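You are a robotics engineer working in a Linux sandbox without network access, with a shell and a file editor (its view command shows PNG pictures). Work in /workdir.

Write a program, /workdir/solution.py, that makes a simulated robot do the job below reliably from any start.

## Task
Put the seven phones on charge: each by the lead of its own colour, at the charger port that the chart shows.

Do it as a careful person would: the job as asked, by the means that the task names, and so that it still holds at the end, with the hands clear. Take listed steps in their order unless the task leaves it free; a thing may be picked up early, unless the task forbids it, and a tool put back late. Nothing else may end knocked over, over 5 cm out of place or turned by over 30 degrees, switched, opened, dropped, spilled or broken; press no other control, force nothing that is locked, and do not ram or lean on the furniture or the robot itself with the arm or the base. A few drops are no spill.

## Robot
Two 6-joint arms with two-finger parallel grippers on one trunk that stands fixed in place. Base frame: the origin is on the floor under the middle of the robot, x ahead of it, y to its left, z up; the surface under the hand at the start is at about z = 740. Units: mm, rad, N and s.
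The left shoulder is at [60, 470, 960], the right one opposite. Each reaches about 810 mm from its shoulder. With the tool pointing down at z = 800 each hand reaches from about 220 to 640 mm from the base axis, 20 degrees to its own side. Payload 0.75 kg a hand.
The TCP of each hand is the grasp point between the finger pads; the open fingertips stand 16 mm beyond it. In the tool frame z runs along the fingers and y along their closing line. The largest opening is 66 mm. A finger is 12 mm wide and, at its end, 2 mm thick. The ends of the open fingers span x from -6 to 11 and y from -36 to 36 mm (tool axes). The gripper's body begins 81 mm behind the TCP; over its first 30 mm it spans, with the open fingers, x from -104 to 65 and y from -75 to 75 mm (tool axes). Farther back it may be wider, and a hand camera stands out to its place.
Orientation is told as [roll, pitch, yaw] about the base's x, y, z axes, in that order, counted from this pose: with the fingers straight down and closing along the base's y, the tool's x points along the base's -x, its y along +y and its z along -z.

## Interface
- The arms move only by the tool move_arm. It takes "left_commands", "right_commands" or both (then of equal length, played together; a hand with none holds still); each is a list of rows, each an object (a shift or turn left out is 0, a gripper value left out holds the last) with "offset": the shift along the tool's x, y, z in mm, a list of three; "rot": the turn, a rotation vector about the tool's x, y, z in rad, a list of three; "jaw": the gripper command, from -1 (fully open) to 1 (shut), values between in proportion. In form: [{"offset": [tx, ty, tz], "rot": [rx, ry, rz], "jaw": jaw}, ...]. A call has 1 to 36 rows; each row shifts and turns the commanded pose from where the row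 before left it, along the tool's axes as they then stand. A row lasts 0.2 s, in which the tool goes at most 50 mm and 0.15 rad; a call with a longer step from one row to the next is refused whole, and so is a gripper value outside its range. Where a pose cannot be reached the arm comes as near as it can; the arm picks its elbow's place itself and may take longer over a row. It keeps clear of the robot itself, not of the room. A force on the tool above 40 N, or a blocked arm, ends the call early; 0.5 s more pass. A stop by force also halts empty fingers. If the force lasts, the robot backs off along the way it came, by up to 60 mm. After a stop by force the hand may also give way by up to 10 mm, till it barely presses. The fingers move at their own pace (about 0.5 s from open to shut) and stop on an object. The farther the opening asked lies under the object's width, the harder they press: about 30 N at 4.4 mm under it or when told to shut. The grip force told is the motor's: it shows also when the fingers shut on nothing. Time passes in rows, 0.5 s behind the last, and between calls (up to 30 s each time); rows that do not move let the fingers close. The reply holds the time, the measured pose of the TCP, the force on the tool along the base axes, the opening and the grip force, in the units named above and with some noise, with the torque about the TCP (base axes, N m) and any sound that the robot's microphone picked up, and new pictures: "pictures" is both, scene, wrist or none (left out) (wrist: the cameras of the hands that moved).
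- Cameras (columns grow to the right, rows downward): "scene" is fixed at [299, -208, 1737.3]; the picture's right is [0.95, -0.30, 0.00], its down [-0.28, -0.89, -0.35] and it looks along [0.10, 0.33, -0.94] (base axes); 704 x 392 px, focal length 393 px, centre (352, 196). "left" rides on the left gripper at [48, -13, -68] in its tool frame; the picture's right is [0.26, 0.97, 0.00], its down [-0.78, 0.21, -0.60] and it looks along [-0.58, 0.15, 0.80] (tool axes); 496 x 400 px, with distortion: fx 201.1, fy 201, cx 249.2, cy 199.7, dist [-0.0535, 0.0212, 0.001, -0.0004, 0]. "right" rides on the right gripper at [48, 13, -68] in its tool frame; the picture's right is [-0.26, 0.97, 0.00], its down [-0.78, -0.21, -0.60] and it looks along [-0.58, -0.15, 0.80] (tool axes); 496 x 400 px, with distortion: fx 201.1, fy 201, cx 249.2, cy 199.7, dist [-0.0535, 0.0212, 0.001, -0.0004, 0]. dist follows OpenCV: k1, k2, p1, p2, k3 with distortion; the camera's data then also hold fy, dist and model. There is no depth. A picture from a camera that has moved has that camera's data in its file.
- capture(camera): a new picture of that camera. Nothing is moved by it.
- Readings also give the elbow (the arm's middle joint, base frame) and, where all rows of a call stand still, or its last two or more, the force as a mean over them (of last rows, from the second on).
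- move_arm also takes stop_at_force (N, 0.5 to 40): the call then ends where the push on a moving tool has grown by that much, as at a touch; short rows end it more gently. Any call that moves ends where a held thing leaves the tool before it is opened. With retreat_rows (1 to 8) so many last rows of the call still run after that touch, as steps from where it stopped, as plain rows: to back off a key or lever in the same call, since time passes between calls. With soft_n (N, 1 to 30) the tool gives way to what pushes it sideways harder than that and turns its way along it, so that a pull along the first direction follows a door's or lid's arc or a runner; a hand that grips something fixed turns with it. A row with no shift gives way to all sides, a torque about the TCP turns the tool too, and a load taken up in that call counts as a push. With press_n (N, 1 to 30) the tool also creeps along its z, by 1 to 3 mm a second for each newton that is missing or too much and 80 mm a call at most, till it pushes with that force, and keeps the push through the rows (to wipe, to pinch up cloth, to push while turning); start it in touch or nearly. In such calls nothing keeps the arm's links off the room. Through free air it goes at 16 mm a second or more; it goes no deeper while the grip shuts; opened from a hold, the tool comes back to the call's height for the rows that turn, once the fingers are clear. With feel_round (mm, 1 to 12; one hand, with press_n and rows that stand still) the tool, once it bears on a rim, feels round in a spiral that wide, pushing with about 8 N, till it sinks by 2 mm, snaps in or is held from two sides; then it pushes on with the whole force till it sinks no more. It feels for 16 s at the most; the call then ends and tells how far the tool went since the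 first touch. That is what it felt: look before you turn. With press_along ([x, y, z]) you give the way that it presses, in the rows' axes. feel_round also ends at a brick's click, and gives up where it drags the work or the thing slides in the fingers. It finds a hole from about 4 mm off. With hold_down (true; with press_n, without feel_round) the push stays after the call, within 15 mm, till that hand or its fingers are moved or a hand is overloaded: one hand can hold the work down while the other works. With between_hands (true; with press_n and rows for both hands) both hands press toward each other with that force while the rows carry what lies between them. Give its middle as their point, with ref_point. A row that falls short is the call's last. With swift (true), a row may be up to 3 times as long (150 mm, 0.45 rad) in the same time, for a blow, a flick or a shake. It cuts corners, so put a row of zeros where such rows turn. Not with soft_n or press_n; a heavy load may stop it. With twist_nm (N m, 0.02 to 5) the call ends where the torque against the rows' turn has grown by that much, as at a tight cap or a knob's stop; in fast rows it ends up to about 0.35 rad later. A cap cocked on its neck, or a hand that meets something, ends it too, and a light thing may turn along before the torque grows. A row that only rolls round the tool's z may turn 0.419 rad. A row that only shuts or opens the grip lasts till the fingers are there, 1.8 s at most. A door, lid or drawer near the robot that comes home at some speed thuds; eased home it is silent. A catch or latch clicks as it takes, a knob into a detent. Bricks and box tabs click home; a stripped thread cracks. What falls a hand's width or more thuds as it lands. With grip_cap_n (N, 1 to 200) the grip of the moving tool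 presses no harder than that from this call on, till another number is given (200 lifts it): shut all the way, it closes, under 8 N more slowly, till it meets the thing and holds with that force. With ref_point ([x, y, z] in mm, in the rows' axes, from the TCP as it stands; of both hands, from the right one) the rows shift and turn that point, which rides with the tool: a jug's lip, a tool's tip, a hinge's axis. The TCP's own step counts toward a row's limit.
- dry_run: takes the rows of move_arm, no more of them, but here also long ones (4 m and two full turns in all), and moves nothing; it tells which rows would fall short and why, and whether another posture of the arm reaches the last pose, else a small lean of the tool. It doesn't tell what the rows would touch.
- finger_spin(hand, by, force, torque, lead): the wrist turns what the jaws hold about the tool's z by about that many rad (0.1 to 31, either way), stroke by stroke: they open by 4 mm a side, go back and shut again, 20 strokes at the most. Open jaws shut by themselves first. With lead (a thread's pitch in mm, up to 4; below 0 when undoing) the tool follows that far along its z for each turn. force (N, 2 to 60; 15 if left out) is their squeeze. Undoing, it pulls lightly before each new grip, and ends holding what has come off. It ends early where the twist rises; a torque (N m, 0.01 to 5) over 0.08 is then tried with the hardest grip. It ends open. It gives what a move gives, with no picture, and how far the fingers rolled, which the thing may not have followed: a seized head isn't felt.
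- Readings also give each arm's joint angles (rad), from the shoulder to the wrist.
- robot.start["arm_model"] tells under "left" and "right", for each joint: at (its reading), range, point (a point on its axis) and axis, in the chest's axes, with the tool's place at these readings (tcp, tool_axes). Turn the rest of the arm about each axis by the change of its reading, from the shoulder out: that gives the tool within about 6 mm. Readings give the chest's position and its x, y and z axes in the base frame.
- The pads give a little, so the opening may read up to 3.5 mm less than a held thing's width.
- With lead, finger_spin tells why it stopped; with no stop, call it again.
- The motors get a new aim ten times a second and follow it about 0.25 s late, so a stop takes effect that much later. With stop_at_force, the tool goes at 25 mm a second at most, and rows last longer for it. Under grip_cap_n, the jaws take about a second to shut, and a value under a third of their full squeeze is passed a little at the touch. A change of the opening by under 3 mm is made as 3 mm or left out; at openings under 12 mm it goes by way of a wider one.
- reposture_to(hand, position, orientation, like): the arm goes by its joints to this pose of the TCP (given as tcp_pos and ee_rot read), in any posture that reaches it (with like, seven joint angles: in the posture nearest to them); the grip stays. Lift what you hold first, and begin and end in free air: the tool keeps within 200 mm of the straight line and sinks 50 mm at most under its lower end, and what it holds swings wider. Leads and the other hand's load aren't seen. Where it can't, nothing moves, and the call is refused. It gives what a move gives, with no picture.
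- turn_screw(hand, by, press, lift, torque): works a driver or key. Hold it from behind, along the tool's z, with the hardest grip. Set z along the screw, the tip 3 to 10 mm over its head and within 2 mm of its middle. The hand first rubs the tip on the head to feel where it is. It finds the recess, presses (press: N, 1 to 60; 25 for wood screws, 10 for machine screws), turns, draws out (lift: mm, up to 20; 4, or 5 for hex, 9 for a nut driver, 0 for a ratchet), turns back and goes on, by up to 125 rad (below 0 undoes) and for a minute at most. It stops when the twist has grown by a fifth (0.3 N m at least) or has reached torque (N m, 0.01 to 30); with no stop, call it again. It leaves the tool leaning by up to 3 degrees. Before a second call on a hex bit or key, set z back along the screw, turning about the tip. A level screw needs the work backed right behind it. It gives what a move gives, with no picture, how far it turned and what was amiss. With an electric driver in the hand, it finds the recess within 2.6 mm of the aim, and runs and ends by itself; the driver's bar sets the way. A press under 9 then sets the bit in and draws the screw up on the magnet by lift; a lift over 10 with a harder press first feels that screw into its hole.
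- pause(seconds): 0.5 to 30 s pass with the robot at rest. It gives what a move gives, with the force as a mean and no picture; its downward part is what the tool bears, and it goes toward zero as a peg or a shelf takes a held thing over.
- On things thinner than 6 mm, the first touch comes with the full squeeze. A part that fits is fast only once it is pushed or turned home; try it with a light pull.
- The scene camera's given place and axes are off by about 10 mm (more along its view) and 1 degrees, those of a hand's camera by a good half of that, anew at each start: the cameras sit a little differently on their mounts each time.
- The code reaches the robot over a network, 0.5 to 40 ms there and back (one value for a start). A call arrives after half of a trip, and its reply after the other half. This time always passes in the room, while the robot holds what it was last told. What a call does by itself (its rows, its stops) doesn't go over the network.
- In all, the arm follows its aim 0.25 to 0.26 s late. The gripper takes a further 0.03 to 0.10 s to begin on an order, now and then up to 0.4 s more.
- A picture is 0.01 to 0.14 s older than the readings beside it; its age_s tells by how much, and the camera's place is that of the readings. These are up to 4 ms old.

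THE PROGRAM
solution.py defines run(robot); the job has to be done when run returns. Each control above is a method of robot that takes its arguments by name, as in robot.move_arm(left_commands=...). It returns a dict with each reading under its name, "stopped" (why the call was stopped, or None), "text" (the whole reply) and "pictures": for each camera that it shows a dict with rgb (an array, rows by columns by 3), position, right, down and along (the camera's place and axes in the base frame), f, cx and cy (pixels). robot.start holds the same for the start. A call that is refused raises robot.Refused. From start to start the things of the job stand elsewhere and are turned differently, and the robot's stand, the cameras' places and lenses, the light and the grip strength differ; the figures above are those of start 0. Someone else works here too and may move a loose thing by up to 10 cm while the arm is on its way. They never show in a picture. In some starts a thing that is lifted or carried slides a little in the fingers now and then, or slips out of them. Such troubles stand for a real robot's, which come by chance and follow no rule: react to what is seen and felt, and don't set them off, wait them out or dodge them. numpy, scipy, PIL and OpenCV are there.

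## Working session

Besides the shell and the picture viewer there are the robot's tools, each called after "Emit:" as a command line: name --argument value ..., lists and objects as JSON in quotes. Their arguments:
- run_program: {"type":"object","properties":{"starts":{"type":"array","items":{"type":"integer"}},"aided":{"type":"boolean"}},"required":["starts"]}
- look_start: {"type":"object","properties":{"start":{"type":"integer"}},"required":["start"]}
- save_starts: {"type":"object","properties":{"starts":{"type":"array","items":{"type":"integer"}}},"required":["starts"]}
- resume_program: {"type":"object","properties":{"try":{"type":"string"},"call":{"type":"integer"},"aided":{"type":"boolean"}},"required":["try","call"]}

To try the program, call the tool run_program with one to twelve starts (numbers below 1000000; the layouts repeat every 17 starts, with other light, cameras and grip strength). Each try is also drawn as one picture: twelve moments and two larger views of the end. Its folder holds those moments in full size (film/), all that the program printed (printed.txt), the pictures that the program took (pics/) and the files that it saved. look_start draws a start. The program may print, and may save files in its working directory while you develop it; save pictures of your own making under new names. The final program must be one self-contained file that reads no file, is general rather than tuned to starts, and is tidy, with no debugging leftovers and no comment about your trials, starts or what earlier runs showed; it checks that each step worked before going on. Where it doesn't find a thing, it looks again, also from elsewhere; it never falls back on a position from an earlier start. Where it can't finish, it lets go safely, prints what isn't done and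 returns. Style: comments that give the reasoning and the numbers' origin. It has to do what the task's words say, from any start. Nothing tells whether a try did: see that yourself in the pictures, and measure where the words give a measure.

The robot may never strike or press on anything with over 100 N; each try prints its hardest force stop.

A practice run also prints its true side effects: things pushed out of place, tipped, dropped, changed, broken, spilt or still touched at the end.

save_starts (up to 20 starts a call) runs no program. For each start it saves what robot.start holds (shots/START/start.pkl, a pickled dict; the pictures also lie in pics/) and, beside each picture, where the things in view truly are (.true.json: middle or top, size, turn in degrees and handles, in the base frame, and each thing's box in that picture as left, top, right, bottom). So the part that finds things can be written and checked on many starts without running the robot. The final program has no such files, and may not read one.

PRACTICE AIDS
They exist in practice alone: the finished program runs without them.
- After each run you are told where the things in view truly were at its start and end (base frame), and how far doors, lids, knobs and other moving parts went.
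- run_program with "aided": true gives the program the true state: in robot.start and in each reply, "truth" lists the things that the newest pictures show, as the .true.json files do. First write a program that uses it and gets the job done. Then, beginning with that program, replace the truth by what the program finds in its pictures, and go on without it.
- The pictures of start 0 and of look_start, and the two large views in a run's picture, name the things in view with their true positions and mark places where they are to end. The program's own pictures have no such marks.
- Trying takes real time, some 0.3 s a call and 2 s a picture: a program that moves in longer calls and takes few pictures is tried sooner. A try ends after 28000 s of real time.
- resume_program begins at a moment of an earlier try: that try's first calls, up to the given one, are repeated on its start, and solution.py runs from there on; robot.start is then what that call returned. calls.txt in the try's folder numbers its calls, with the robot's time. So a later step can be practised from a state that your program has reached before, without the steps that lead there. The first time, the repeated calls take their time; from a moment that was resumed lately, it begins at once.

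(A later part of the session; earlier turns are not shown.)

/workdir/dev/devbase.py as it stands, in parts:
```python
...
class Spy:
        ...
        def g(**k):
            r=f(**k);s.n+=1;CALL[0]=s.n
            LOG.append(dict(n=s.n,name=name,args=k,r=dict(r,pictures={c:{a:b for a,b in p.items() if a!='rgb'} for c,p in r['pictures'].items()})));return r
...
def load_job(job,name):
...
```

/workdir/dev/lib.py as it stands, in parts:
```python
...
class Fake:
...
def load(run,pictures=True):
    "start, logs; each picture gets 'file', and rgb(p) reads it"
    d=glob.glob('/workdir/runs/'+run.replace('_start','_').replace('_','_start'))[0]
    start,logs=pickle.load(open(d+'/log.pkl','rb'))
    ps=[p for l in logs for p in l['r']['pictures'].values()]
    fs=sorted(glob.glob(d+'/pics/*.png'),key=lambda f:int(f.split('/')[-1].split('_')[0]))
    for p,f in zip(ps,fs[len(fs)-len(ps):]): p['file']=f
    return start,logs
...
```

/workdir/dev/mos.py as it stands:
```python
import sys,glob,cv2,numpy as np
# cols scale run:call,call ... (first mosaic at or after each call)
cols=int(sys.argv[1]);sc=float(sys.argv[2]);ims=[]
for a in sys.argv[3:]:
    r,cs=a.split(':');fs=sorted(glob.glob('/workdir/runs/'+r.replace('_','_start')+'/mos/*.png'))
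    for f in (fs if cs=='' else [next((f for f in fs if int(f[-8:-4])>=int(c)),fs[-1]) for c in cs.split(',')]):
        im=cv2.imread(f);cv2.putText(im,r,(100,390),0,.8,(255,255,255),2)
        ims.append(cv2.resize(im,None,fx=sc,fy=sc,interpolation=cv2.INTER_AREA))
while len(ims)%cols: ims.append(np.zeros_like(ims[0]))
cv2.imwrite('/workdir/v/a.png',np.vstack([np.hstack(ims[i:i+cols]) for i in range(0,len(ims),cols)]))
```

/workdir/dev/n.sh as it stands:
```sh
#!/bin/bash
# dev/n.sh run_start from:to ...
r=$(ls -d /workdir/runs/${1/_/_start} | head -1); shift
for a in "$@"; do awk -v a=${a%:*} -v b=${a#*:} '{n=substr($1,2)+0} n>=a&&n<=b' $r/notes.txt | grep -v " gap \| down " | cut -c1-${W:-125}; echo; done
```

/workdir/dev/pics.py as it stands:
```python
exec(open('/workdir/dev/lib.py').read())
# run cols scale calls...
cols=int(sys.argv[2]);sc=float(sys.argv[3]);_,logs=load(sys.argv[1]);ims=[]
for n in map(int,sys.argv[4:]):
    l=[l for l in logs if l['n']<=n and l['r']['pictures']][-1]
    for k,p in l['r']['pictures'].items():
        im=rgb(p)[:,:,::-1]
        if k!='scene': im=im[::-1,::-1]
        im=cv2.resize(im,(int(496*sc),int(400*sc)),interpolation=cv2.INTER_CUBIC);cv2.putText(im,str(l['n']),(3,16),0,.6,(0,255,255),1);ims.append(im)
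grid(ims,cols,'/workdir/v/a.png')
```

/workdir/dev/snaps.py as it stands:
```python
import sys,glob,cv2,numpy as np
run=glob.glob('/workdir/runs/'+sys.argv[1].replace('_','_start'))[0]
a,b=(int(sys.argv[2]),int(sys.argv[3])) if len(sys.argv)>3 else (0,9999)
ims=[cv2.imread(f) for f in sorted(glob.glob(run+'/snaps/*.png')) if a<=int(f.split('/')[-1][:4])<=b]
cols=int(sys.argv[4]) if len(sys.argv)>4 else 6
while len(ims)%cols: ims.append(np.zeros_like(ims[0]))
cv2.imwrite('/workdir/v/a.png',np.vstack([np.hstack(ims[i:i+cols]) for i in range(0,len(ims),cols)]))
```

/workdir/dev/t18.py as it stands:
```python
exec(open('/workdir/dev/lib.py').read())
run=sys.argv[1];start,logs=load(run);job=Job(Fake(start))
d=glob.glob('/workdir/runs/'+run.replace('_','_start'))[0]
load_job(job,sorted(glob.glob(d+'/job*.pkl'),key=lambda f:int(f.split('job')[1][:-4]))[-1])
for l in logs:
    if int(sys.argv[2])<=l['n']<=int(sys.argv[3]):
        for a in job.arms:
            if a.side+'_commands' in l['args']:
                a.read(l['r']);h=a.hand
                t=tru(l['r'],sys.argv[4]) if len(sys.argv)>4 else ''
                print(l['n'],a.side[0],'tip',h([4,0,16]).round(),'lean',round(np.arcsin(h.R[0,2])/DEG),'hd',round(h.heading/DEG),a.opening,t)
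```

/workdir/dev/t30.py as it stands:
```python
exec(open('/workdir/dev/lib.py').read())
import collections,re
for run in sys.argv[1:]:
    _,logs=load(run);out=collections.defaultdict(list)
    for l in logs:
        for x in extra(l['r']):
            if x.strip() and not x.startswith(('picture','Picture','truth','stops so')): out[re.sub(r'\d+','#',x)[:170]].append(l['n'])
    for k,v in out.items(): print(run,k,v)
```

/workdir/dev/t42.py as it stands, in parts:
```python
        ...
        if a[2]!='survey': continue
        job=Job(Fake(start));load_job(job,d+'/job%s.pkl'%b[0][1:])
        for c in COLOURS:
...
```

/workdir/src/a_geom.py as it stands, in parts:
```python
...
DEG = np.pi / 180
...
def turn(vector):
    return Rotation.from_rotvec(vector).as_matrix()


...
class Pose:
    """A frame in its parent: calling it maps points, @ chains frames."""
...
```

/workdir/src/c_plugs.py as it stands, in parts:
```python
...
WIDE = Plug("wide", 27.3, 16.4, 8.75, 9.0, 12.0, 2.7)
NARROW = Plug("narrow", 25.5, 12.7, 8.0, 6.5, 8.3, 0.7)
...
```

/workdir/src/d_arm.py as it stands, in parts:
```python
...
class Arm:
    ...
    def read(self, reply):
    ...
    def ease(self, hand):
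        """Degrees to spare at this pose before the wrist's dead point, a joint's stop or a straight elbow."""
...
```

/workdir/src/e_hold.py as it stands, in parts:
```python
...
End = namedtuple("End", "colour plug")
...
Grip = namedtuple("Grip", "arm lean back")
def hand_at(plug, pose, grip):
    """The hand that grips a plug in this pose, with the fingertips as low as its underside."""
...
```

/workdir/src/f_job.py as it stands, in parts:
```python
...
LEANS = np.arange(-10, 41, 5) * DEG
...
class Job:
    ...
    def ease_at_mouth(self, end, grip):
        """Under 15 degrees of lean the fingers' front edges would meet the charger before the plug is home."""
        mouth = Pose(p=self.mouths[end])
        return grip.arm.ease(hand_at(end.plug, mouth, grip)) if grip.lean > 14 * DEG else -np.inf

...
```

```bash
cd /workdir && python3 dev/t18.py 024_16 100 700 "narrow red plug" 2>/dev/null | awk '{k=$0; sub(/.*\(\[/,"",k); if(k!=p) print; p=k}' | head -40; W=170 dev/n.sh 024_16 95:116; W=200 dev/n.sh 024_16 666:720
```

```text
100 l tip [ 31. 251.  57.] lean 24 hd -1 11.8 ([542.0, 341.0, 798.0], -90.0, 90)
101 l tip [ 32. 251.  57.] lean 24 hd -1 11.8 ([543.0, 341.0, 798.0], -90.0, 90)
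102 l tip [ 33. 251.  57.] lean 24 hd -1 11.8 ([544.0, 341.0, 797.0], -90.0, 89)
103 l tip [ 34. 251.  56.] lean 24 hd -1 11.8 ([544.0, 341.0, 797.0], -90.0, 85)
106 l tip [ 34. 251.  56.] lean 24 hd -1 11.8 ([545.0, 341.0, 797.0], -90.0, 85)
107 l tip [ 34. 252.  56.] lean 24 hd -1 11.8 ([545.0, 341.0, 797.0], -91.0, 85)
108 l tip [ 35. 252.  56.] lean 24 hd -1 11.8 ([546.0, 342.0, 797.0], -91.0, 85)
109 l tip [ 36. 252.  56.] lean 24 hd -1 11.8 ([546.0, 342.0, 797.0], -90.0, 85)
110 l tip [ 37. 252.  56.] lean 24 hd -1 11.8 ([548.0, 342.0, 797.0], -90.0, 85)
112 l tip [ 38. 252.  56.] lean 24 hd -1 11.8 ([549.0, 342.0, 797.0], -90.0, 85)
114 l tip [ 38. 252.  56.] lean 24 hd -1 11.8 ([549.0, 342.0, 797.0], -91.0, 85)
115 l tip [ 38. 252.  56.] lean 24 hd -1 23.8 ([549.0, 342.0, 796.0], -89.0, 86)
136 l tip [-62. 139.  74.] lean 18 hd 0 15.8 ([549.0, 341.0, 796.0], -89.0, 87)
139 l tip [-36. 138.  17.] lean 16 hd 0 15.8 ([549.0, 341.0, 796.0], -88.0, 88)
143 l tip [-26. 137.  17.] lean 16 hd 0 15.8 ([549.0, 341.0, 796.0], -88.0, 89)
167 l tip [-47. 190.  12.] lean 22 hd 43 24.1 ([549.0, 341.0, 796.0], -87.0, 90)
168 l tip [-48. 190.   6.] lean 22 hd 44 24.1 ([549.0, 341.0, 795.0], -87.0, 90)
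169 l tip [-49. 190.   4.] lean 22 hd 43 24.2 ([549.0, 341.0, 795.0], -87.0, 91)
172 l tip [-68. 266.   5.] lean 30 hd 0 11.8 ([549.0, 343.0, 795.0], -95.0, 94)
173 l tip [-68. 266.   7.] lean 30 hd 0 23.7 ([549.0, 343.0, 794.0], -96.0, 95)
174 l tip [-88. 268.  46.] lean 31 hd 0 23.7 ([549.0, 343.0, 794.0], -96.0, 94)
175 l tip [-94. 273.  86.] lean 30 hd 0 23.8 ([549.0, 343.0, 795.0], -96.0, 94)
181 l tip [-63. 266.  22.] lean 17 hd 55 23.2 ([549.0, 343.0, 794.0], -96.0, 94)
182 l tip [-62. 266.  12.] lean 17 hd 55 23.4 ([549.0, 342.0, 793.0], -91.0, 100)
183 l tip [-63. 265.   7.] lean 17 hd 55 23.2 ([547.0, 342.0, 790.0], -91.0, 109)
184 l tip [-63. 266.   6.] lean 18 hd 55 23.2 ([547.0, 342.0, 790.0], -89.0, 109)
185 l tip [-62. 264.   6.] lean 18 hd 54 11.9 ([547.0, 342.0, 790.0], -90.0, 112)
187 l tip [-62. 300.   5.] lean 30 hd 0 11.8 ([547.0, 342.0, 790.0], -90.0, 111)
#98   feel 0.02 [-1.43  0.71 -1.43] [-7.3  1.7  1.4]
#99   feel 0.00 [-0.33  0.61 -0.63] [-6.2  1.5  1. ]
#100   feel 0.29 [0.38 0.31 0.18] [-7.4  0.8  0.7]
#101   feel 0.00 [1.68 0.27 0.19] [-6.4  2.2  0.9]
#102   feel 0.42 [ 2.26  0.21 -0.15] [-8.8  2.5  2.2]
#103   feel 0.65 [ 3.04  0.07 -0.6 ] [-10.3   1.5   3.6]
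#104   push 2.00 [ 3.15 -0.01 -0.6 ] [-12.    2.4   3. ] False False
#105   push 4.00 [ 3.15 -0.04 -0.6 ] [-11.6   2.1   2.4] False False
#106   push 6.00 [ 3.35  0.12 -0.6 ] [-13.2   2.2   1.8] False False
#107   push 8.00 [ 3.85  0.34 -0.59] [-15.3   2.6   1.2] False False
#108   push 10.00 [ 4.18  0.44 -0.65] [-17.9   3.3   0.8] False False
#109   push 12.00 [ 5.2   0.46 -0.48] [-16.7   2.6   1.5] False False
#110   push 14.00 [ 6.69  0.55 -0.63] [-21.1   2.5  -0.6] False False
#111   push 16.00 [ 6.76  0.56 -0.68] [-21.7   3.   -2. ] False False
#112   push 18.00 [ 7.22  0.58 -0.68] [-23.2   2.5  -2.4] False False
#113   push 20.00 [ 7.49  0.53 -0.71] [-23.2   1.9  -3. ] True False
#114   relaxed [ 7.79  1.09 -0.72] [-1.9  0.3  0.4] True
#116 ===== survey 21.62

#666 ===== survey 106.81
#667   sitting orange narrow 1.00 [ 0.1  -0.18 -0.42 -0.59  0.51 -2.08] None
#668   sitting purple narrow 0.96 [-1.38  0.07  0.56  0.12  0.56  1.22] None
#669   sitting purple wide 0.66 [-0.87 -0.09 -0.15  0.42  3.42 -0.33] None
#670   sitting orange wide 0.91 [-0.66 -0.22  0.03  0.83 -0.51  3.99] None
#671   sitting blue narrow 0.94 [-2.5   0.19  0.43  0.28 -0.83 -0.2 ] ([550.0, 6.0, 794.0] -91.00 95)
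#673   sitting green wide 0.90 [-0.79  0.01 -0.07  2.55  0.23 -2.19] ([500.0, 44.0, 760.0] -92.00 91)
#674   sitting blue wide 0.67 [-0.59 -0.05  0.52 -0.91  1.59  0.6 ] ([500.0, 90.0, 760.0] -90.00 90)
#675   sitting yellow narrow 1.00 [-1.86  0.05  0.72 -0.06  2.05  1.83] ([550.0, 90.0, 795.0] -88.00 91)
#676   sitting yellow wide 0.96 [-0.43 -0.26 -0.12 -0.38 -0.4   0.28] ([500.0, 136.0, 760.0] -90.00 90)
#677   sitting green narrow 0.74 [-1.62  0.25  0.76  0.2   2.94  1.33] ([550.0, 174.0, 795.0] -89.00 92)
#678   sitting red wide 0.89 [-1.44 -0.21  0.04 -0.08  1.5  -5.64] ([500.0, 183.0, 760.0] -94.00 91)
#679   sitting white wide 0.94 [-1.06 -0.13  0.29  0.36  2.2  -0.89] ([500.0, 228.0, 760.0] -91.00 91)
#680   sitting white narrow 0.87 [-0.42 -0.11  0.11  0.41  0.99 -0.06] ([550.0, 258.0, 795.0] -90.00 90)
#681   sitting red narrow 0.57 [-4.64  0.07 -0.68 -0.39 -2.57  0.11] ([547.0, 342.0, 790.0] -90.00 111)
#682   sitting red narrow 0.49 [-2.67  0.65  0.35 -0.43  0.17 -4.34] ([547.0, 342.0, 790.0] -90.00 111)
#683   sitting red narrow 0.51 [-4.65 -0.66 -0.5   2.11 -3.03  3.12] ([547.0, 342.0, 790.0] -90.00 111)
```

```bash
cd /workdir && python3 dev/snaps.py 024_16 667 690 6 && cp v/a.png v/b.png; W=170 dev/n.sh 024_16 158:220; python3 dev/pics.py 024_16 3 1 166 180 181 681 682 683
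```

```text
#158 ===== white narrow 32.35
#160   find [-70. 138.   0.] narrow 0.92 0.92 [-39.5  199.53   3.77] 43.84
#161   hemmed 57 0
#163   drag 3.45 narrow [-39.5  199.53   3.77] 43.84 [-57.94 272.8    4.  ] [-70.69 272.8    3.46] left 30.00 12
#165   aim 0.92 69 [ 0.2  -0.08 -0.11  1.14  0.73 -0.49] [-39.3  199.45   3.67]
#166   aim 0.81 61 [-0.62 -0.78  0.45 -0.37  4.07  1.22] [-39.92 198.67   4.11]
#170   shut 11.80 33.30 [-0.96  1.29  1.05 -0.56 -0.32 -0.99]
#175 ===== white narrow 37.18
#176   find [-70.69 272.8    0.  ] narrow 0.83 0.83 [-58.44 277.09   4.42] 55.47
#176   hemmed 60 0
#178   drag -0.02 narrow [-58.44 277.09   4.42] 55.47 [-52.91 306.59   4.  ] [-65.66 306.59   4.2 ] left 30.00 12
#180   aim 0.91 68 [ 0.41 -0.4  -0.25 -0.75 -0.93 -1.24] [-58.03 276.69   4.17]
#181   aim 0.50 38 [-0.44 -0.04  0.61  2.08  2.48  0.27] [-58.48 276.65   4.78]
#185   shut 11.90 33.00 [ 3.39 -2.82  3.01 -1.06 -1.23 -0.33]
#190 ===== white narrow 41.22
#191   find [-65.66 306.59   0.  ] narrow 0.94 0.94 [-55.26 309.79   4.15] 55.10
#191   grip (14 0.18 left 30.00 15)
#193   aim 1.00 75 [-0.2   0.05 -0.33  0.66  1.34 -0.07] [-55.46 309.84   3.82]
#194   aim 0.89 68 [ 0.01  0.05  0.13 -0.37 -0.55 -0.36] [-55.45 309.9    3.95]
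#198   shut 11.80 32.50 [-4.02  1.18  0.6  -0.36  0.11  0.76]
#201   measure 1.00 40 [-0.91  0.04  0.07 -0.45  0.68  0.43] 11.80
#201   locate (0.74 226 [-0.19 -0.07 -0.09 -0.07  0.01  0.03])
#202   measure 1.00 40 [-0.08  0.06 -0.07 -0.11  0.08  0.16] 11.80
#202   locate (0.67 161 [0.02 0.1  0.09 0.   0.   0.03])
#209   feel 0.00 [-1.69  0.34  0.61] [-5.2  2.2  3.5]
#210   feel 0.81 [-1.5   0.35  0.67] [-7.3  2.5  2.4]
#211   feel 0.28 [ 0.03 -0.31  0.53] [-9.2  3.   4.2]
#212   feel 0.78 [ 0.53 -0.5   0.5 ] [-10.2   4.1   4.9]
#213   feel 1.88 [ 0.42 -0.8   0.5 ] [-13.2   5.    6.4]
#214   feel 2.77 [ 0.54 -0.75  0.49] [-13.3   3.8   6.3]
#215   push 2.00 [ 1.44 -0.44  0.48] [-16.8   6.1   9.4] False False
#216   push 4.00 [ 3.87 -0.29  0.41] [-16.8   4.3   7.5] False False
#217   push 6.00 [ 5.82 -0.13  0.14] [-19.2   6.2   6.9] True False
#218   relaxed [ 5.82 -0.03  0.15] [-9.4  3.3  8.7] True
#220 ===== survey 43.60
```

View /workdir/v/b.png

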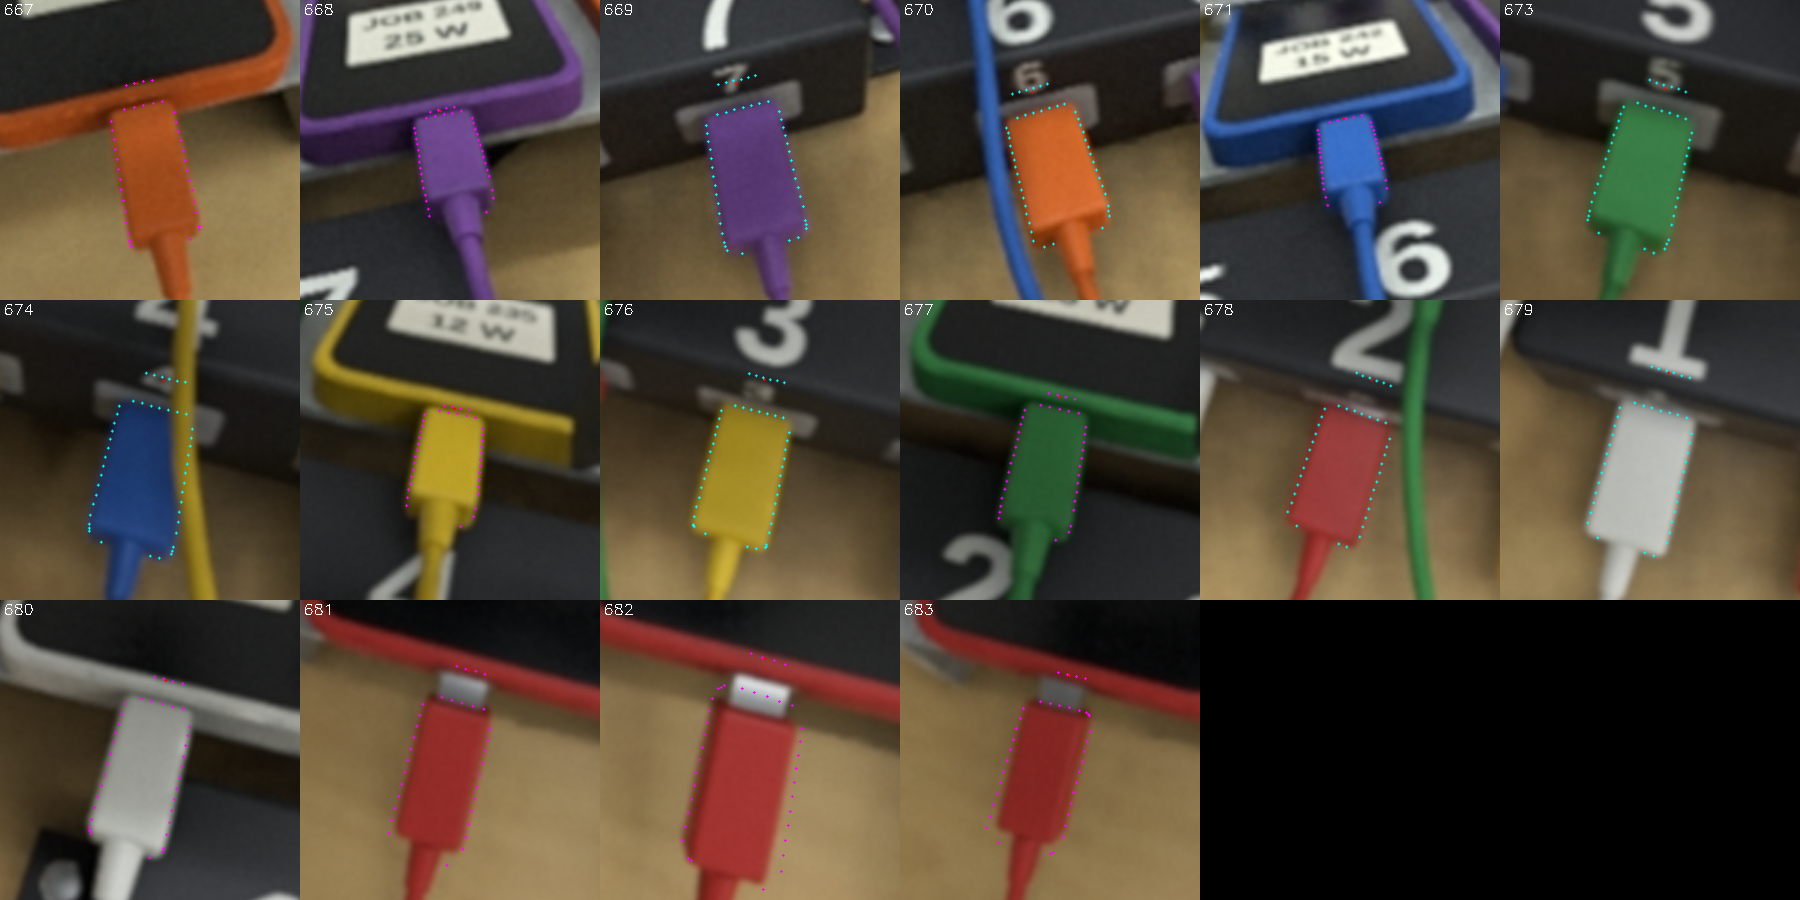

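View /workdir/v/a.png

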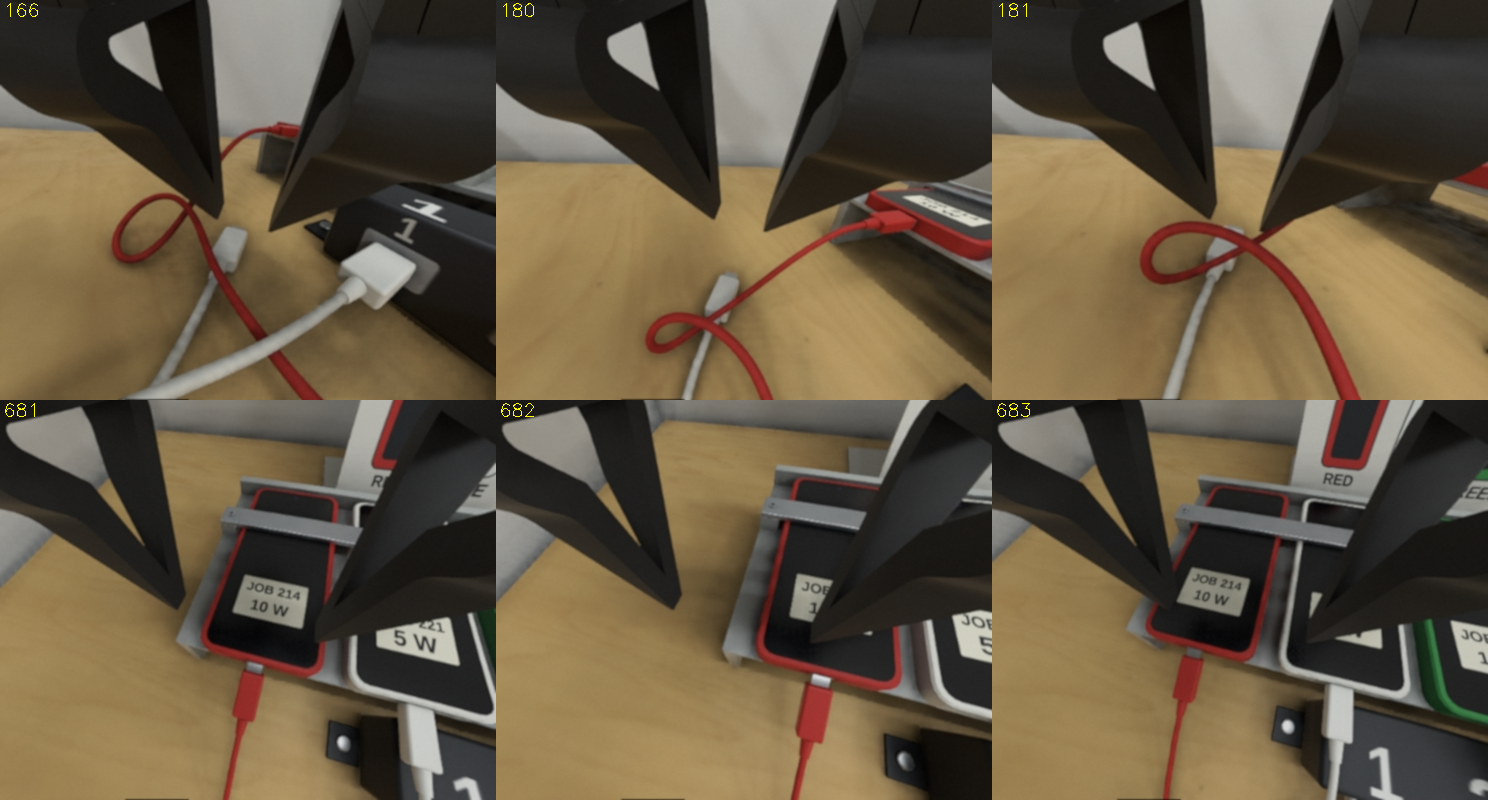

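```bash
cd /workdir && cat dev/lib.py; python3 - <<'E'
import pickle
s,L=pickle.load(open('runs/024_start16/log.pkl','rb'))
for l in L:
    if 180<=l['n']<=190: print(l['n'],l['r'].get('heard'),l['r']['left_force'],l['r']['stopped'])
E
grep -nE "=====|TROUBLE|UNSEAT|MISSED| drag | shift | lay |shut" runs/024_start5/notes.txt | cut -d: -f2- | cut -c1-150 | awk -F'[# ]' '$2>=380' | head -120
```

```text
import pickle,glob,time,sys
exec(''.join(open(f).read() for f in sorted(glob.glob('/workdir/src/[a-y]_*.py'))))
exec(open('/workdir/dev/devbase.py').read())
def told(r,s): return Pose(Rotation.from_euler('xyz',r[s+'_ee_rot']).as_matrix()@DOWN,r[s+'_tcp_pos'])
def replay(logs,start,s,cmd=None):
    "yields log entry, commanded pose"
    cmd=cmd or told(start,s)
    for l in logs:
        for row in l['args'].get(s+'_commands',[]): cmd=cmd@Pose(turn(np.round(row.get('rot',[0,0,0]),3)),np.round(row.get('offset',[0,0,0]),1))
        if s+'_commands' in l['args']:
            if l['r']['stopped']: cmd=told(l['r'],s)
            yield l,cmd
class Fake:
    def __init__(s,start): s.start=start;s.n=0
def grid(ims,cols,out='v/a.png'):
    ims=list(ims)
    while len(ims)%cols: ims.append(np.zeros_like(ims[0]))
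    cv2.imwrite(out,np.vstack([np.hstack(ims[i:i+cols]) for i in range(0,len(ims),cols)]))
def note(*a): print(*[fmt(x) for x in a])
def views(run,upto=9999):
    "replays the calibration of a Job run; yields (call, arm, picture, log entry)"
    start,logs=load(run)
    arms={s:Arm(Fake(start),s) for s in('left','right')};sh={s:[] for s in arms}
    for l in logs:
        if l['n']>upto: break
        for s,a in arms.items():
            if s+'_commands' not in l['args']: continue
            a.read(l['r'])
            if s not in l['r']['pictures']: continue
            rgb(l['r']['pictures'][s]);p=a.picture();sh[s].append((p,a.opening))
            if len(sh[s])==2: a.mount=fit_mount(s,sh[s])
            if len(sh[s])>2: a.locate(p,len(sh[s])==3);yield l['n'],a,p,l

def load(run,pictures=True):
    "start, logs; each picture gets 'file', and rgb(p) reads it"
    d=glob.glob('/workdir/runs/'+run.replace('_start','_').replace('_','_start'))[0]
    start,logs=pickle.load(open(d+'/log.pkl','rb'))
    ps=[p for l in logs for p in l['r']['pictures'].values()]
    fs=sorted(glob.glob(d+'/pics/*.png'),key=lambda f:int(f.split('/')[-1].split('_')[0]))
    for p,f in zip(ps,fs[len(fs)-len(ps):]): p['file']=f
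    return start,logs
def rgb(p):
    if 'rgb' not in p: p['rgb']=cv2.imread(p['file'])[:,:,::-1].copy()
    return p['rgb']
180 None [0.5, -0.6, 2.8] None
181 None [1.1, 0.6, 3.2] None
182 None [1.7, 0.3, 4.2] None
183 None [2.4, -0.6, 3.0] None
184 None [0.1, 0.2, 6.7] None
185 None [1.5, 0.4, 6.3] None
186 None [5.7, -1.3, -0.4] None
187 None [5.9, -2.8, -3.5] None
188 None [3.5, -1.6, -0.4] None
189 None [4.5, -0.6, -3.5] None
190 None [-0.6, 0.7, -4.8] None
#401 ===== survey 70.34
#410 ===== purple narrow 77.51
#418   shut 12.00 33.50 [ 0.31  2.43  1.38 -0.17 -0.39 -0.52]
#443 ===== purple wide 78.99
#451   shut 15.90 33.00 [-0.99  2.3   1.62  0.02 -0.19 -1.19]
#475 ===== survey 80.83
#485 ===== room blue wide
#488   shift left 30.00 15
#495   shut 15.90 33.00 [-0.47 -0.33  1.06 -0.01 -0.16  0.21]
#497   lay flat 78.00 0.00
#503 ===== room green wide
#505   shift right 30.00 15
#513   shut 15.90 32.80 [-0.42  0.69  1.35 -0.4  -0.28 -0.28]
#514   lay flat 78.00 0.00
#520 ===== yellow narrow 90.40
#529   shut 11.70 33.10 [ 0.27 -2.4   1.49 -0.53 -0.82 -0.78]
#556 ===== yellow wide 92.41
#559   drag 0.05 bare [-115.1   45.5    2. ] 75.33 [-145.1    -6.46    2.  ] [-125.19   42.63    2.92] left 0.00 0
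#565   shut 1.60 32.70 [-1.14 -0.01  1.06 -0.67 -0.44 -0.22]
#570 ===== yellow wide 95.68
#579   shut 15.90 33.20 [-0.03 -2.1   1.07 -0.59 -0.26 -0.44]
#606 ===== survey 97.95
#615 ===== green wide 103.09
#624   shut 15.90 33.20 [ 0.08 -0.5   1.98 -0.7  -1.05 -0.5 ]
#646 ===== green narrow 105.24
#650   drag 0.50 narrow [ -51.98 -221.11    4.58] -18.76 [ -91.29 -216.99    4.  ] [-104.04 -216.99    5.06] right 30.00 15
#657   shut 11.70 33.10 [ 0.95  2.39  1.13  0.4  -0.63 -0.53]
#662 ===== green narrow 108.73
#671   shut 11.70 32.30 [ 1.58 -0.27  2.31  0.32 -0.74 -0.96]
#697 ===== survey 111.39
#706 ===== orange wide 116.32
#714   shut 15.90 32.70 [ 1.54 -1.67  1.33  0.6  -1.19  1.57]
#738   MISSED
#762 ===== orange narrow 118.97
#771   shut 11.70 33.70 [ 0.03 -0.77  1.48  0.73 -0.87  0.11]
#796 ===== survey 121.51
#806 ===== blue wide 125.92
#815   shut 17.20 32.80 [-1.17  0.44  1.22 -1.08 -1.18 -1.48]
#815 TROUBLE the fingers are 17.2 mm apart, which is not the plug's width
#816   lay on edge 78.00 -0.73
#828 UNSEAT white narrow
#828 ===== blue wide 130.91
#831   drag 0.68 bare [-172.99   98.54    2.  ] -37.60 [-215.49   24.93    2.  ] [-181.62   90.08    4.18] left 0.00 0
#837   shut 1.30 32.90 [ 0.27 -0.2   1.16 -1.28 -0.61 -0.45]
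#842 ===== blue wide 135.20
#851   shut 17.20 32.80 [ 1.19 -0.52  0.7  -1.29 -1.08 -0.32]
#851 TROUBLE the fingers are 17.2 mm apart, which is not the plug's width
#852   lay on edge 78.00 0.73
#858 ===== tug blue wide
```

```bash
cd /workdir && python3 dev/mos.py 3 0.66 024_5: ; python3 dev/t30.py 024_5
```

```text
024_5 heard: snap [204, 282, 318, 360, 398, 439, 471, 553, 602, 642, 693, 758, 792]
024_5 stopped in row # (left hand): the force on the tool passed its limit at # N (the readings are from after the stop); the commanded pose is now the measured one [553]
024_5 stopped in row # (right hand): the force on the tool passed its limit at # N (the readings are from after the stop); the commanded pose is now the measured one [737]
024_5 heard: pop [817]
```

View /workdir/v/a.png

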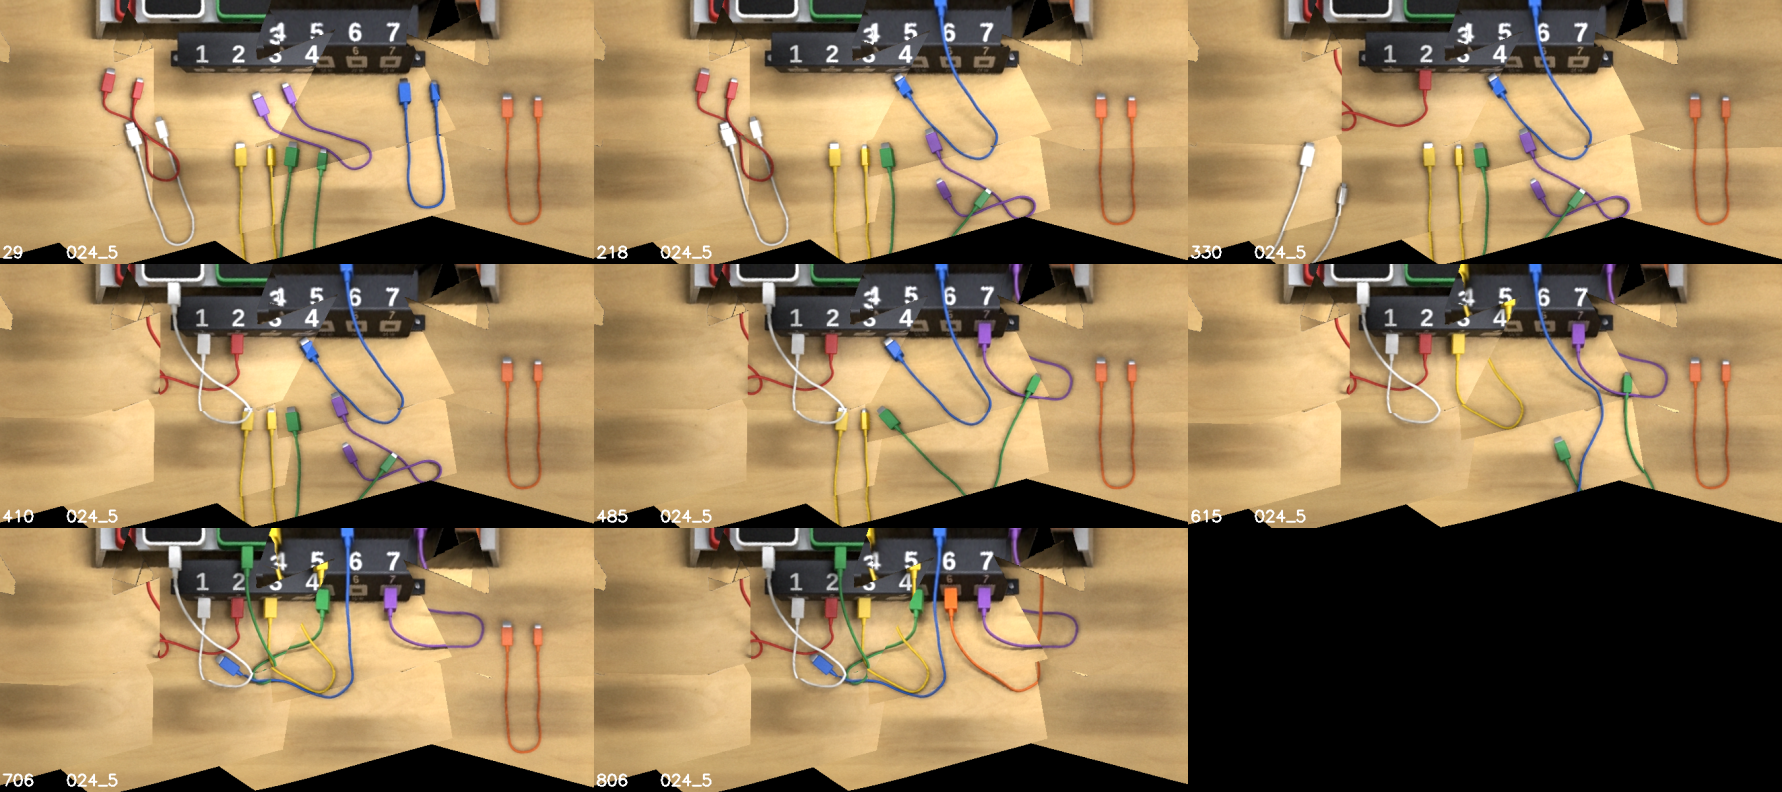

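```bash
cd /workdir && grep -nE "=====|TROUBLE|UNSEAT|MISSED| drag | shift | lay |shut|order|grip|place" runs/024_start5/notes.txt | cut -d: -f2- | cut -c1-170 | awk -F'[# ]' '$2<=330' | head -120; cat runs/024_start5/printed.txt | head -30
```

```text
#20 ===== survey 6.17
#29 order blue purple red white green yellow orange 14.45 [('bp', 1.5), ('bg', 1.5), ('pg', 3.0), ('py', 1.8), ('rw', 3.1), ('gy', 3.2)]
#29 ===== room purple narrow
#31   place [-170.  -60.    4.] 1.86 0.00 0.00 167.45
#32   place [-170.  -60.    4.] 1.86 0.00 0.00 167.45
#32   shift left 30.00 15
#39   shut 11.70 32.60 [0.67 0.11 1.53 0.17 0.01 0.13]
#40   lay flat 78.00 0.00
#46 ===== room green narrow
#47   place [-180. -130.    4.] 1.18 0.00 0.00 106.61
#48   place [-180. -140.    4.] 1.87 0.02 0.00 115.16
#48   shift left 30.00 15
#55   shut 12.00 33.60 [ 1.09  1.44  1.29 -0.23 -0.58  0.31]
#56   lay flat 22 0.00
#62 ===== blue wide 19.78
#64   grip None
#64   place [ -50.   -140.      4.38] 0.41 0.00 0.00 37.00
#65   place [ -50.   -140.      4.38] 0.41 0.00 0.00 37.00
#65   shift right 30.00 15
#72   shut 15.90 33.10 [-0.62 -1.36  1.1   0.21 -0.39 -1.04]
#73   lay flat 78.00 -0.00
#79 ===== blue wide 22.32
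#80   grip None
#80   place [ -60.   -110.      4.38] 0.35 0.00 0.00 31.62
#81   place [ -60.   -110.      4.38] 0.35 0.00 0.00 31.62
#81   shift right 30.00 15
#88   shut 15.90 33.10 [-0.33  1.26  1.03  0.58 -0.66 -1.19]
#89   lay flat 22 -0.00
#95 ===== blue wide 24.69
#96   grip None
#96   place [ -60.   -140.      4.38] 0.37 0.00 0.00 33.47
#97   place [ -60.   -140.      4.38] 0.37 0.00 0.00 33.47
#97   shift right 30.00 15
#104   shut 15.90 32.80 [ 1.24  1.15  1.25  0.63 -0.64 -1.  ]
#105   lay flat 22 0.00
#111 ===== blue wide 26.74
#112   grip None
#112   place [ -80.   -120.      4.38] 0.34 0.00 0.00 30.71
#113   place [ -80.   -120.      4.38] 0.34 0.00 0.00 30.71
#113   shift right 30.00 15
#120   shut 15.90 33.00 [-0.16  0.28  1.06  0.16 -0.43 -0.53]
#121   lay flat 22 0.00
#127 ===== blue wide 29.06
#128   grip None
#128   place [ -50.   -130.      4.38] 0.34 0.00 0.00 30.26
#129   place [ -50.   -130.      4.38] 0.34 0.00 0.00 30.26
#129   shift right 30.00 15
#136   shut 15.90 32.70 [-0.1   0.36  1.1   0.1  -0.55 -1.17]
#137   lay flat 22 -0.00
#143 ===== blue wide 31.43
#144   grip None
#144   place [ -50.   -100.      4.38] 0.33 0.00 0.00 30.01
#145   place [ -50.   -100.      4.38] 0.33 0.00 0.00 30.01
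#145   shift right 30.00 15
#152   shut 15.90 33.00 [-1.04 -0.33  1.26  0.21 -0.51 -0.82]
#153   lay flat 22 0.00
#159 ===== blue wide 33.63
#160   grip None
#160   place [ -80.   -100.      4.38] 0.36 0.00 0.00 30.67
#161   place [ -80.   -100.      4.38] 0.36 0.00 0.00 30.67
#161   shift right 30.00 15
#168   shut 15.90 33.30 [-0.59 -0.1   1.21 -0.11 -0.02 -1.  ]
#169   lay flat 22 -0.00
#175 ===== blue narrow 35.76
#176   grip (3.92 1.01 right 40.00 15)
#183   shut 11.70 33.40 [ 0.7   0.09  1.24  0.15 -0.04 -1.96]
#208 ===== survey 37.79
#218 order red white purple yellow green orange 7.33 [('rw', 3.1), ('pg', 2.7), ('yg', 1.5)]
#218 ===== room white wide
#220   place [-70.   280.     4.38] 0.67 0.01 0.00 31.10
#221   place [-70.   280.     4.38] 0.70 0.01 0.00 31.10
#221   shift left 30.00 15
#228   shut 15.90 33.10 [ 0.95 -2.66  2.82 -0.87 -0.84 -0.03]
#229   lay flat 22 0.00
#235 ===== room white narrow
#236   place [-180.  250.    4.] 1.36 0.00 0.00 115.45
#237   place [-180.  220.    4.] 1.20 0.00 0.00 108.04
#237   shift left 30.00 15
#244   shut 12.00 32.60 [ 0.6   0.64  1.18 -0.11 -0.15  0.22]
#245   lay flat 22 -0.00
#251 ===== red wide 51.33
#252   grip (14 1.60 left 15.00 15)
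#259   shut 15.90 33.20 [-0.45  0.64  0.79 -0.78 -0.09 -0.38]
#286 ===== red narrow 53.37
#289   grip (14 0.64 left 25.00 15)
#296   shut 11.70 33.30 [-0.49 -1.14  0.92 -0.29 -0.41 -0.74]
#321 ===== survey 55.95
#330 order white purple yellow green orange 4.20 [('pg', 2.7), ('yg', 1.5)]
#330 ===== white wide 64.43
The wide blue plug: the fingers are 17.2 mm apart, which is not the plug's width.
The wide blue plug: the fingers are 17.2 mm apart, which is not the plug's width.
Traceback (most recent call last):
  File "solution.py", line 1857, in run
    job.work()
    ~~~~~~~~^^
  File "solution.py", line 1846, in work
    self.plug_in(colour)
    ~~~~~~~~~~~~^^^^^^^^
  File "solution.py", line 1823, in plug_in
    self.attempt(self.drag, end)
    ~~~~~~~~~~~~^^^^^^^^^^^^^^^^
  File "solution.py", line 1801, in attempt
    action(*ends)
    ~~~~~~^^^^^^^
  File "solution.py", line 1623, in drag
    options = sorted(self.drag_options(end, pose, self.follow_cord(end, pose)), key=lambda option: option[0])
  File "solution.py", line 1597, in drag_options
    lies = middle_of(end, pose) if pose else way[0]
                                             ~~~^^^
IndexError: index 0 is out of bounds for axis 0 with size 0
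```

```bash
cd /workdir && W=150 dev/n.sh 024_5 62:176 | grep -E "find|hemmed|grip"; cat dev/t43.py; ls runs/024_start5/*.pkl | head -8
```

```text
#64   find [ -32.51 -162.06    0.  ] wide 0.95 0.95 [ -19.27 -160.61    3.91] 5.07
#64   find [ -32.51 -162.06    0.  ] narrow 0.81 0.51 [ -17.59 -206.5     3.74] 5.63
#64   hemmed 0 0
#64   grip None
#80   find [ -63.65 -140.      0.  ] wide 0.97 0.97 [ -47.26 -138.94    4.25] 6.97
#80   find [ -63.65 -140.      0.  ] narrow 0.88 0.58 [ -17.65 -206.65    3.82] 5.46
#80   hemmed 0 0
#80   grip None
#96   find [ -73.65 -110.      0.  ] wide 0.99 0.99 [ -59.01 -106.54    4.23] 22.95
#96   find [ -73.65 -110.      0.  ] narrow 0.90 0.60 [ -17.38 -206.99    3.65] 5.33
#96   hemmed 0 0
#96   grip None
#112   find [ -73.65 -140.      0.  ] wide 0.98 0.98 [ -57.51 -140.91    4.12] 7.50
#112   find [ -73.65 -140.      0.  ] narrow 0.87 0.57 [ -17.56 -207.05    3.59] 4.39
#112   hemmed 0 0
#112   grip None
#128   find [ -93.65 -120.      0.  ] wide 1.00 1.00 [ -71.38 -108.59    3.92] 30.07
#128   find [ -93.65 -120.      0.  ] narrow 0.88 0.58 [ -17.39 -207.03    3.47] 4.54
#128   hemmed 0 0
#128   grip None
#144   find [ -63.65 -130.      0.  ] wide 0.97 0.97 [ -46.87 -129.85    4.09] 13.31
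#144   find [ -63.65 -130.      0.  ] narrow 0.88 0.58 [ -17.74 -207.02    3.71] 4.71
#144   hemmed 0 0
#144   grip None
#160   find [ -63.65 -100.      0.  ] wide 0.97 0.97 [-49.73 -95.07   4.13] 26.89
#160   find [ -63.65 -100.      0.  ] narrow 0.88 0.58 [ -17.55 -207.04    3.75] 5.03
#160   hemmed 0 0
#160   grip None
#176   find [ -30.48 -208.63    0.  ] narrow 0.93 0.93 [ -17.77 -206.73    3.71] 4.55
#176   hemmed 0 0
#176   grip (3.92 1.01 right 40.00 15)
# dry planning from the first survey of runs: order and pre-moves
exec(open('/workdir/dev/lib.py').read())
def note(*a): pass
def save_job(*a): pass
for run in sys.argv[1:]:
    d=glob.glob('runs/'+run.replace('_','_start'))[0];start=pickle.load(open('shots/%d/start.pkl'%(int(run.split('_')[1])%17),'rb'))
    js=sorted((int(f.split('job')[-1][:-4]),f) for f in glob.glob(d+'/job*.pkl'))
    job=Job(Fake(start));load_job(job,js[1][1]);out=[];t=time.time()
    def erase(end):
        f=job.foreign(end,job.seen[end]);job.leads[end.colour][f<.3]=0
    def clear(end):
        pose=job.seen[end];h=job.hemmed(end,pose)
        o=sorted(job.grips(end.plug,pose,job.foreign(end,pose)),key=lambda o:o[1]-min(o[0],14))
        place=o and job.free_place(end,o[0][2],pose.p)
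        out.append('(%s%s%s %d,%d>%s)'%(end.colour[0],end.plug.name[0],'!'*int(h),*pose.p[:2],place and '%d,%d'%tuple(place.p[:2])))
        if place:
            erase(end);job.seen[end]=place;cv2.polylines(job.leads[end.colour],[cells(place(np.array([[0,0,0],[-25,0,0]]))).astype(np.int32)],False,1,7);cv2.polylines(job.leads[end.colour],[cells(place(np.array([[0,0,0],[-125,0,0]]))).astype(np.int32)],False,1,2)
    job.clear=clear
    while w:=[c for c in COLOURS if job.loose(c)]:
        c=job.first_of(w);job.current=c;job.make_room();out.append(c.upper()[:2]+job.sequence(c)[0].plug.name[0])
        for e in ends_of(c): job.seated.add(e);job.seen[e]=Pose(p=job.mouths[e])
        job.leads[c][:]=0
    print(run,' '.join(out),'%.0f s'%(time.time()-t))
runs/024_start5/job111.pkl
runs/024_start5/job127.pkl
runs/024_start5/job143.pkl
runs/024_start5/job159.pkl
runs/024_start5/job175.pkl
runs/024_start5/job20.pkl
runs/024_start5/job208.pkl
runs/024_start5/job218.pkl
```

```bash
cd /workdir && cat > dev/t45.py <<'E'
exec(open('/workdir/dev/lib.py').read())
run,call=sys.argv[1].split(':');d=glob.glob('runs/'+run.replace('_','_start'))[0]
start=pickle.load(open('shots/%d/start.pkl'%(int(run.split('_')[1])%17),'rb'))
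job=Job(Fake(start));load_job(job,d+'/job%s.pkl'%call)
print([a.state[:4] for a in job.arms])
for col,pl in (('blue',WIDE),('blue',NARROW),('green',WIDE),('yellow',NARROW)):
    end=End(col,pl)
    onward=[g for g in (Grip(a,l,15) for a in job.arms for l in LEANS) if job.ease_at_mouth(end,g)>0]
    print(col,pl.name,[(g.arm.side[0],round(g.lean/DEG),round(job.ease_at_mouth(end,g))) for g in onward])
    ys=range(60,-241,-20) if col!='green' else range(200,-101,-20)
    print('    ',' '.join('%8d'%y for y in ys))
    for x in (-50,-80,-110,-140,-170):
        row=[]
        for y in ys:
            ok=[h for h in range(-90,91,10) if any(g.arm.ease(hand_at(pl,Pose(turn(h*DEG*Z),[x,y,4]),g))>0 for g in onward)]
            row.append('%4d:%-3d'%(min(ok),max(ok)) if ok else '       -')
        print('%4d'%x,' '.join(row))
E
python3 dev/t45.py 024_5:79
```

```text
[array([515.37, 103.88, 739.04,   0.02]), array([495.71,  99.19, 739.54,   0.02])]
blue wide [('l', 15, 18), ('l', 20, 21), ('l', 25, 23), ('l', 30, 25), ('l', 35, 27), ('l', 40, 26)]
           60       40       20        0      -20      -40      -60      -80     -100     -120     -140     -160     -180     -200     -220     -240
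 -50  -90:90   -90:90   -90:90   -90:90   -90:70   -90:50   -90:40   -90:20   -90:10   -90:10   -90:0    -90:-10  -90:-20  -80:-30  -70:-40        -
 -80  -90:90   -90:90   -90:90   -90:90   -90:90   -90:70   -90:50   -90:40   -90:20   -90:10   -90:0    -90:0    -90:-10  -90:-20  -90:-30  -80:-40
-110  -90:90   -90:90   -90:90   -90:90   -90:90   -90:90   -90:70   -90:50   -90:40   -90:20   -90:10   -90:0    -90:-10  -90:-20  -90:-20  -90:-30
-140  -90:90   -90:90   -90:90   -90:90   -90:90   -90:90   -90:90   -90:70   -90:50   -90:30   -90:20   -90:10   -90:0    -90:-10  -90:-20  -90:-30
-170  -90:90   -90:90   -90:90   -90:90   -90:90   -90:90   -90:90   -90:90   -90:60   -90:40   -90:30   -90:10   -90:0    -90:-10  -90:-20  -90:-20
blue narrow [('l', 30, 1), ('l', 35, 5), ('l', 40, 8), ('r', 40, 4)]
           60       40       20        0      -20      -40      -60      -80     -100     -120     -140     -160     -180     -200     -220     -240
 -50  -90:90   -90:80   -90:80   -90:90   -90:90   -90:90   -90:90   -90:90   -90:90   -90:90   -90:90   -90:90   -90:90   -80:90   -70:90   -70:90 
 -80  -90:90   -90:90   -90:90   -90:90   -90:90   -90:90   -90:90   -90:90   -90:90   -90:90   -90:90   -90:90   -90:90   -90:90   -90:90   -80:90 
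-110  -90:90   -90:90   -90:90   -90:90   -90:90   -90:90   -90:90   -90:90   -90:90   -90:90   -90:90   -90:90   -90:90   -90:90   -90:90   -90:90 
-140  -90:90   -90:90   -90:90   -90:90   -90:90   -90:90   -90:90   -90:90   -90:90   -90:90   -90:90   -90:90   -90:90   -90:90   -90:90   -90:90 
-170  -90:90   -90:90   -90:90   -90:90   -90:90   -90:90   -90:90   -90:90   -90:90   -90:90   -90:90   -90:90   -90:90   -90:90   -90:90   -90:90 
green wide [('l', 15, 11), ('l', 20, 14), ('l', 25, 16), ('l', 30, 18), ('l', 35, 20), ('l', 40, 22)]
          200      180      160      140      120      100       80       60       40       20        0      -20      -40      -60      -80     -100
 -50  -90:90   -90:90   -90:90   -90:90   -90:90   -90:90   -90:90   -90:90   -90:90   -90:90   -90:90   -90:70   -90:50   -90:40   -90:20   -90:10 
 -80  -90:90   -90:90   -90:90   -90:90   -90:90   -90:90   -90:90   -90:90   -90:90   -90:90   -90:90   -90:90   -90:70   -90:50   -90:40   -90:20 
-110  -90:90   -90:90   -90:90   -90:90   -90:90   -90:90   -90:90   -90:90   -90:90   -90:90   -90:90   -90:90   -90:90   -90:70   -90:50   -90:40 
-140  -90:90   -90:90   -90:90   -90:90   -90:90   -90:90   -90:90   -90:90   -90:90   -90:90   -90:90   -90:90   -90:90   -90:90   -90:70   -90:50 
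-170  -90:90   -90:90   -90:90   -90:90   -90:90   -90:90   -90:90   -90:90   -90:90   -90:90   -90:90   -90:90   -90:90   -90:90   -90:90   -90:60 
yellow narrow [('l', 15, 9), ('l', 20, 13), ('l', 25, 16), ('l', 30, 19), ('l', 35, 21), ('l', 40, 23)]
           60       40       20        0      -20      -40      -60      -80     -100     -120     -140     -160     -180     -200     -220     -240
 -50  -90:90   -90:90   -90:90   -90:90   -90:70   -90:50   -90:40   -90:20   -90:10   -90:10   -90:0    -90:-10  -90:-20  -80:-30  -70:-40        -
 -80  -90:90   -90:90   -90:90   -90:90   -90:90   -90:70   -90:50   -90:40   -90:20   -90:10   -90:0    -90:0    -90:-10  -90:-20  -90:-30  -80:-40
-110  -90:90   -90:90   -90:90   -90:90   -90:90   -90:90   -90:70   -90:50   -90:40   -90:20   -90:10   -90:0    -90:-10  -90:-20  -90:-20  -90:-30
-140  -90:90   -90:90   -90:90   -90:90   -90:90   -90:90   -90:90   -90:70   -90:50   -90:30   -90:20   -90:10   -90:0    -90:-10  -90:-20  -90:-30
-170  -90:90   -90:90   -90:90   -90:90   -90:90   -90:90   -90:90   -90:90   -90:60   -90:40   -90:30   -90:10   -90:0    -90:-10  -90:-20  -90:-20
```

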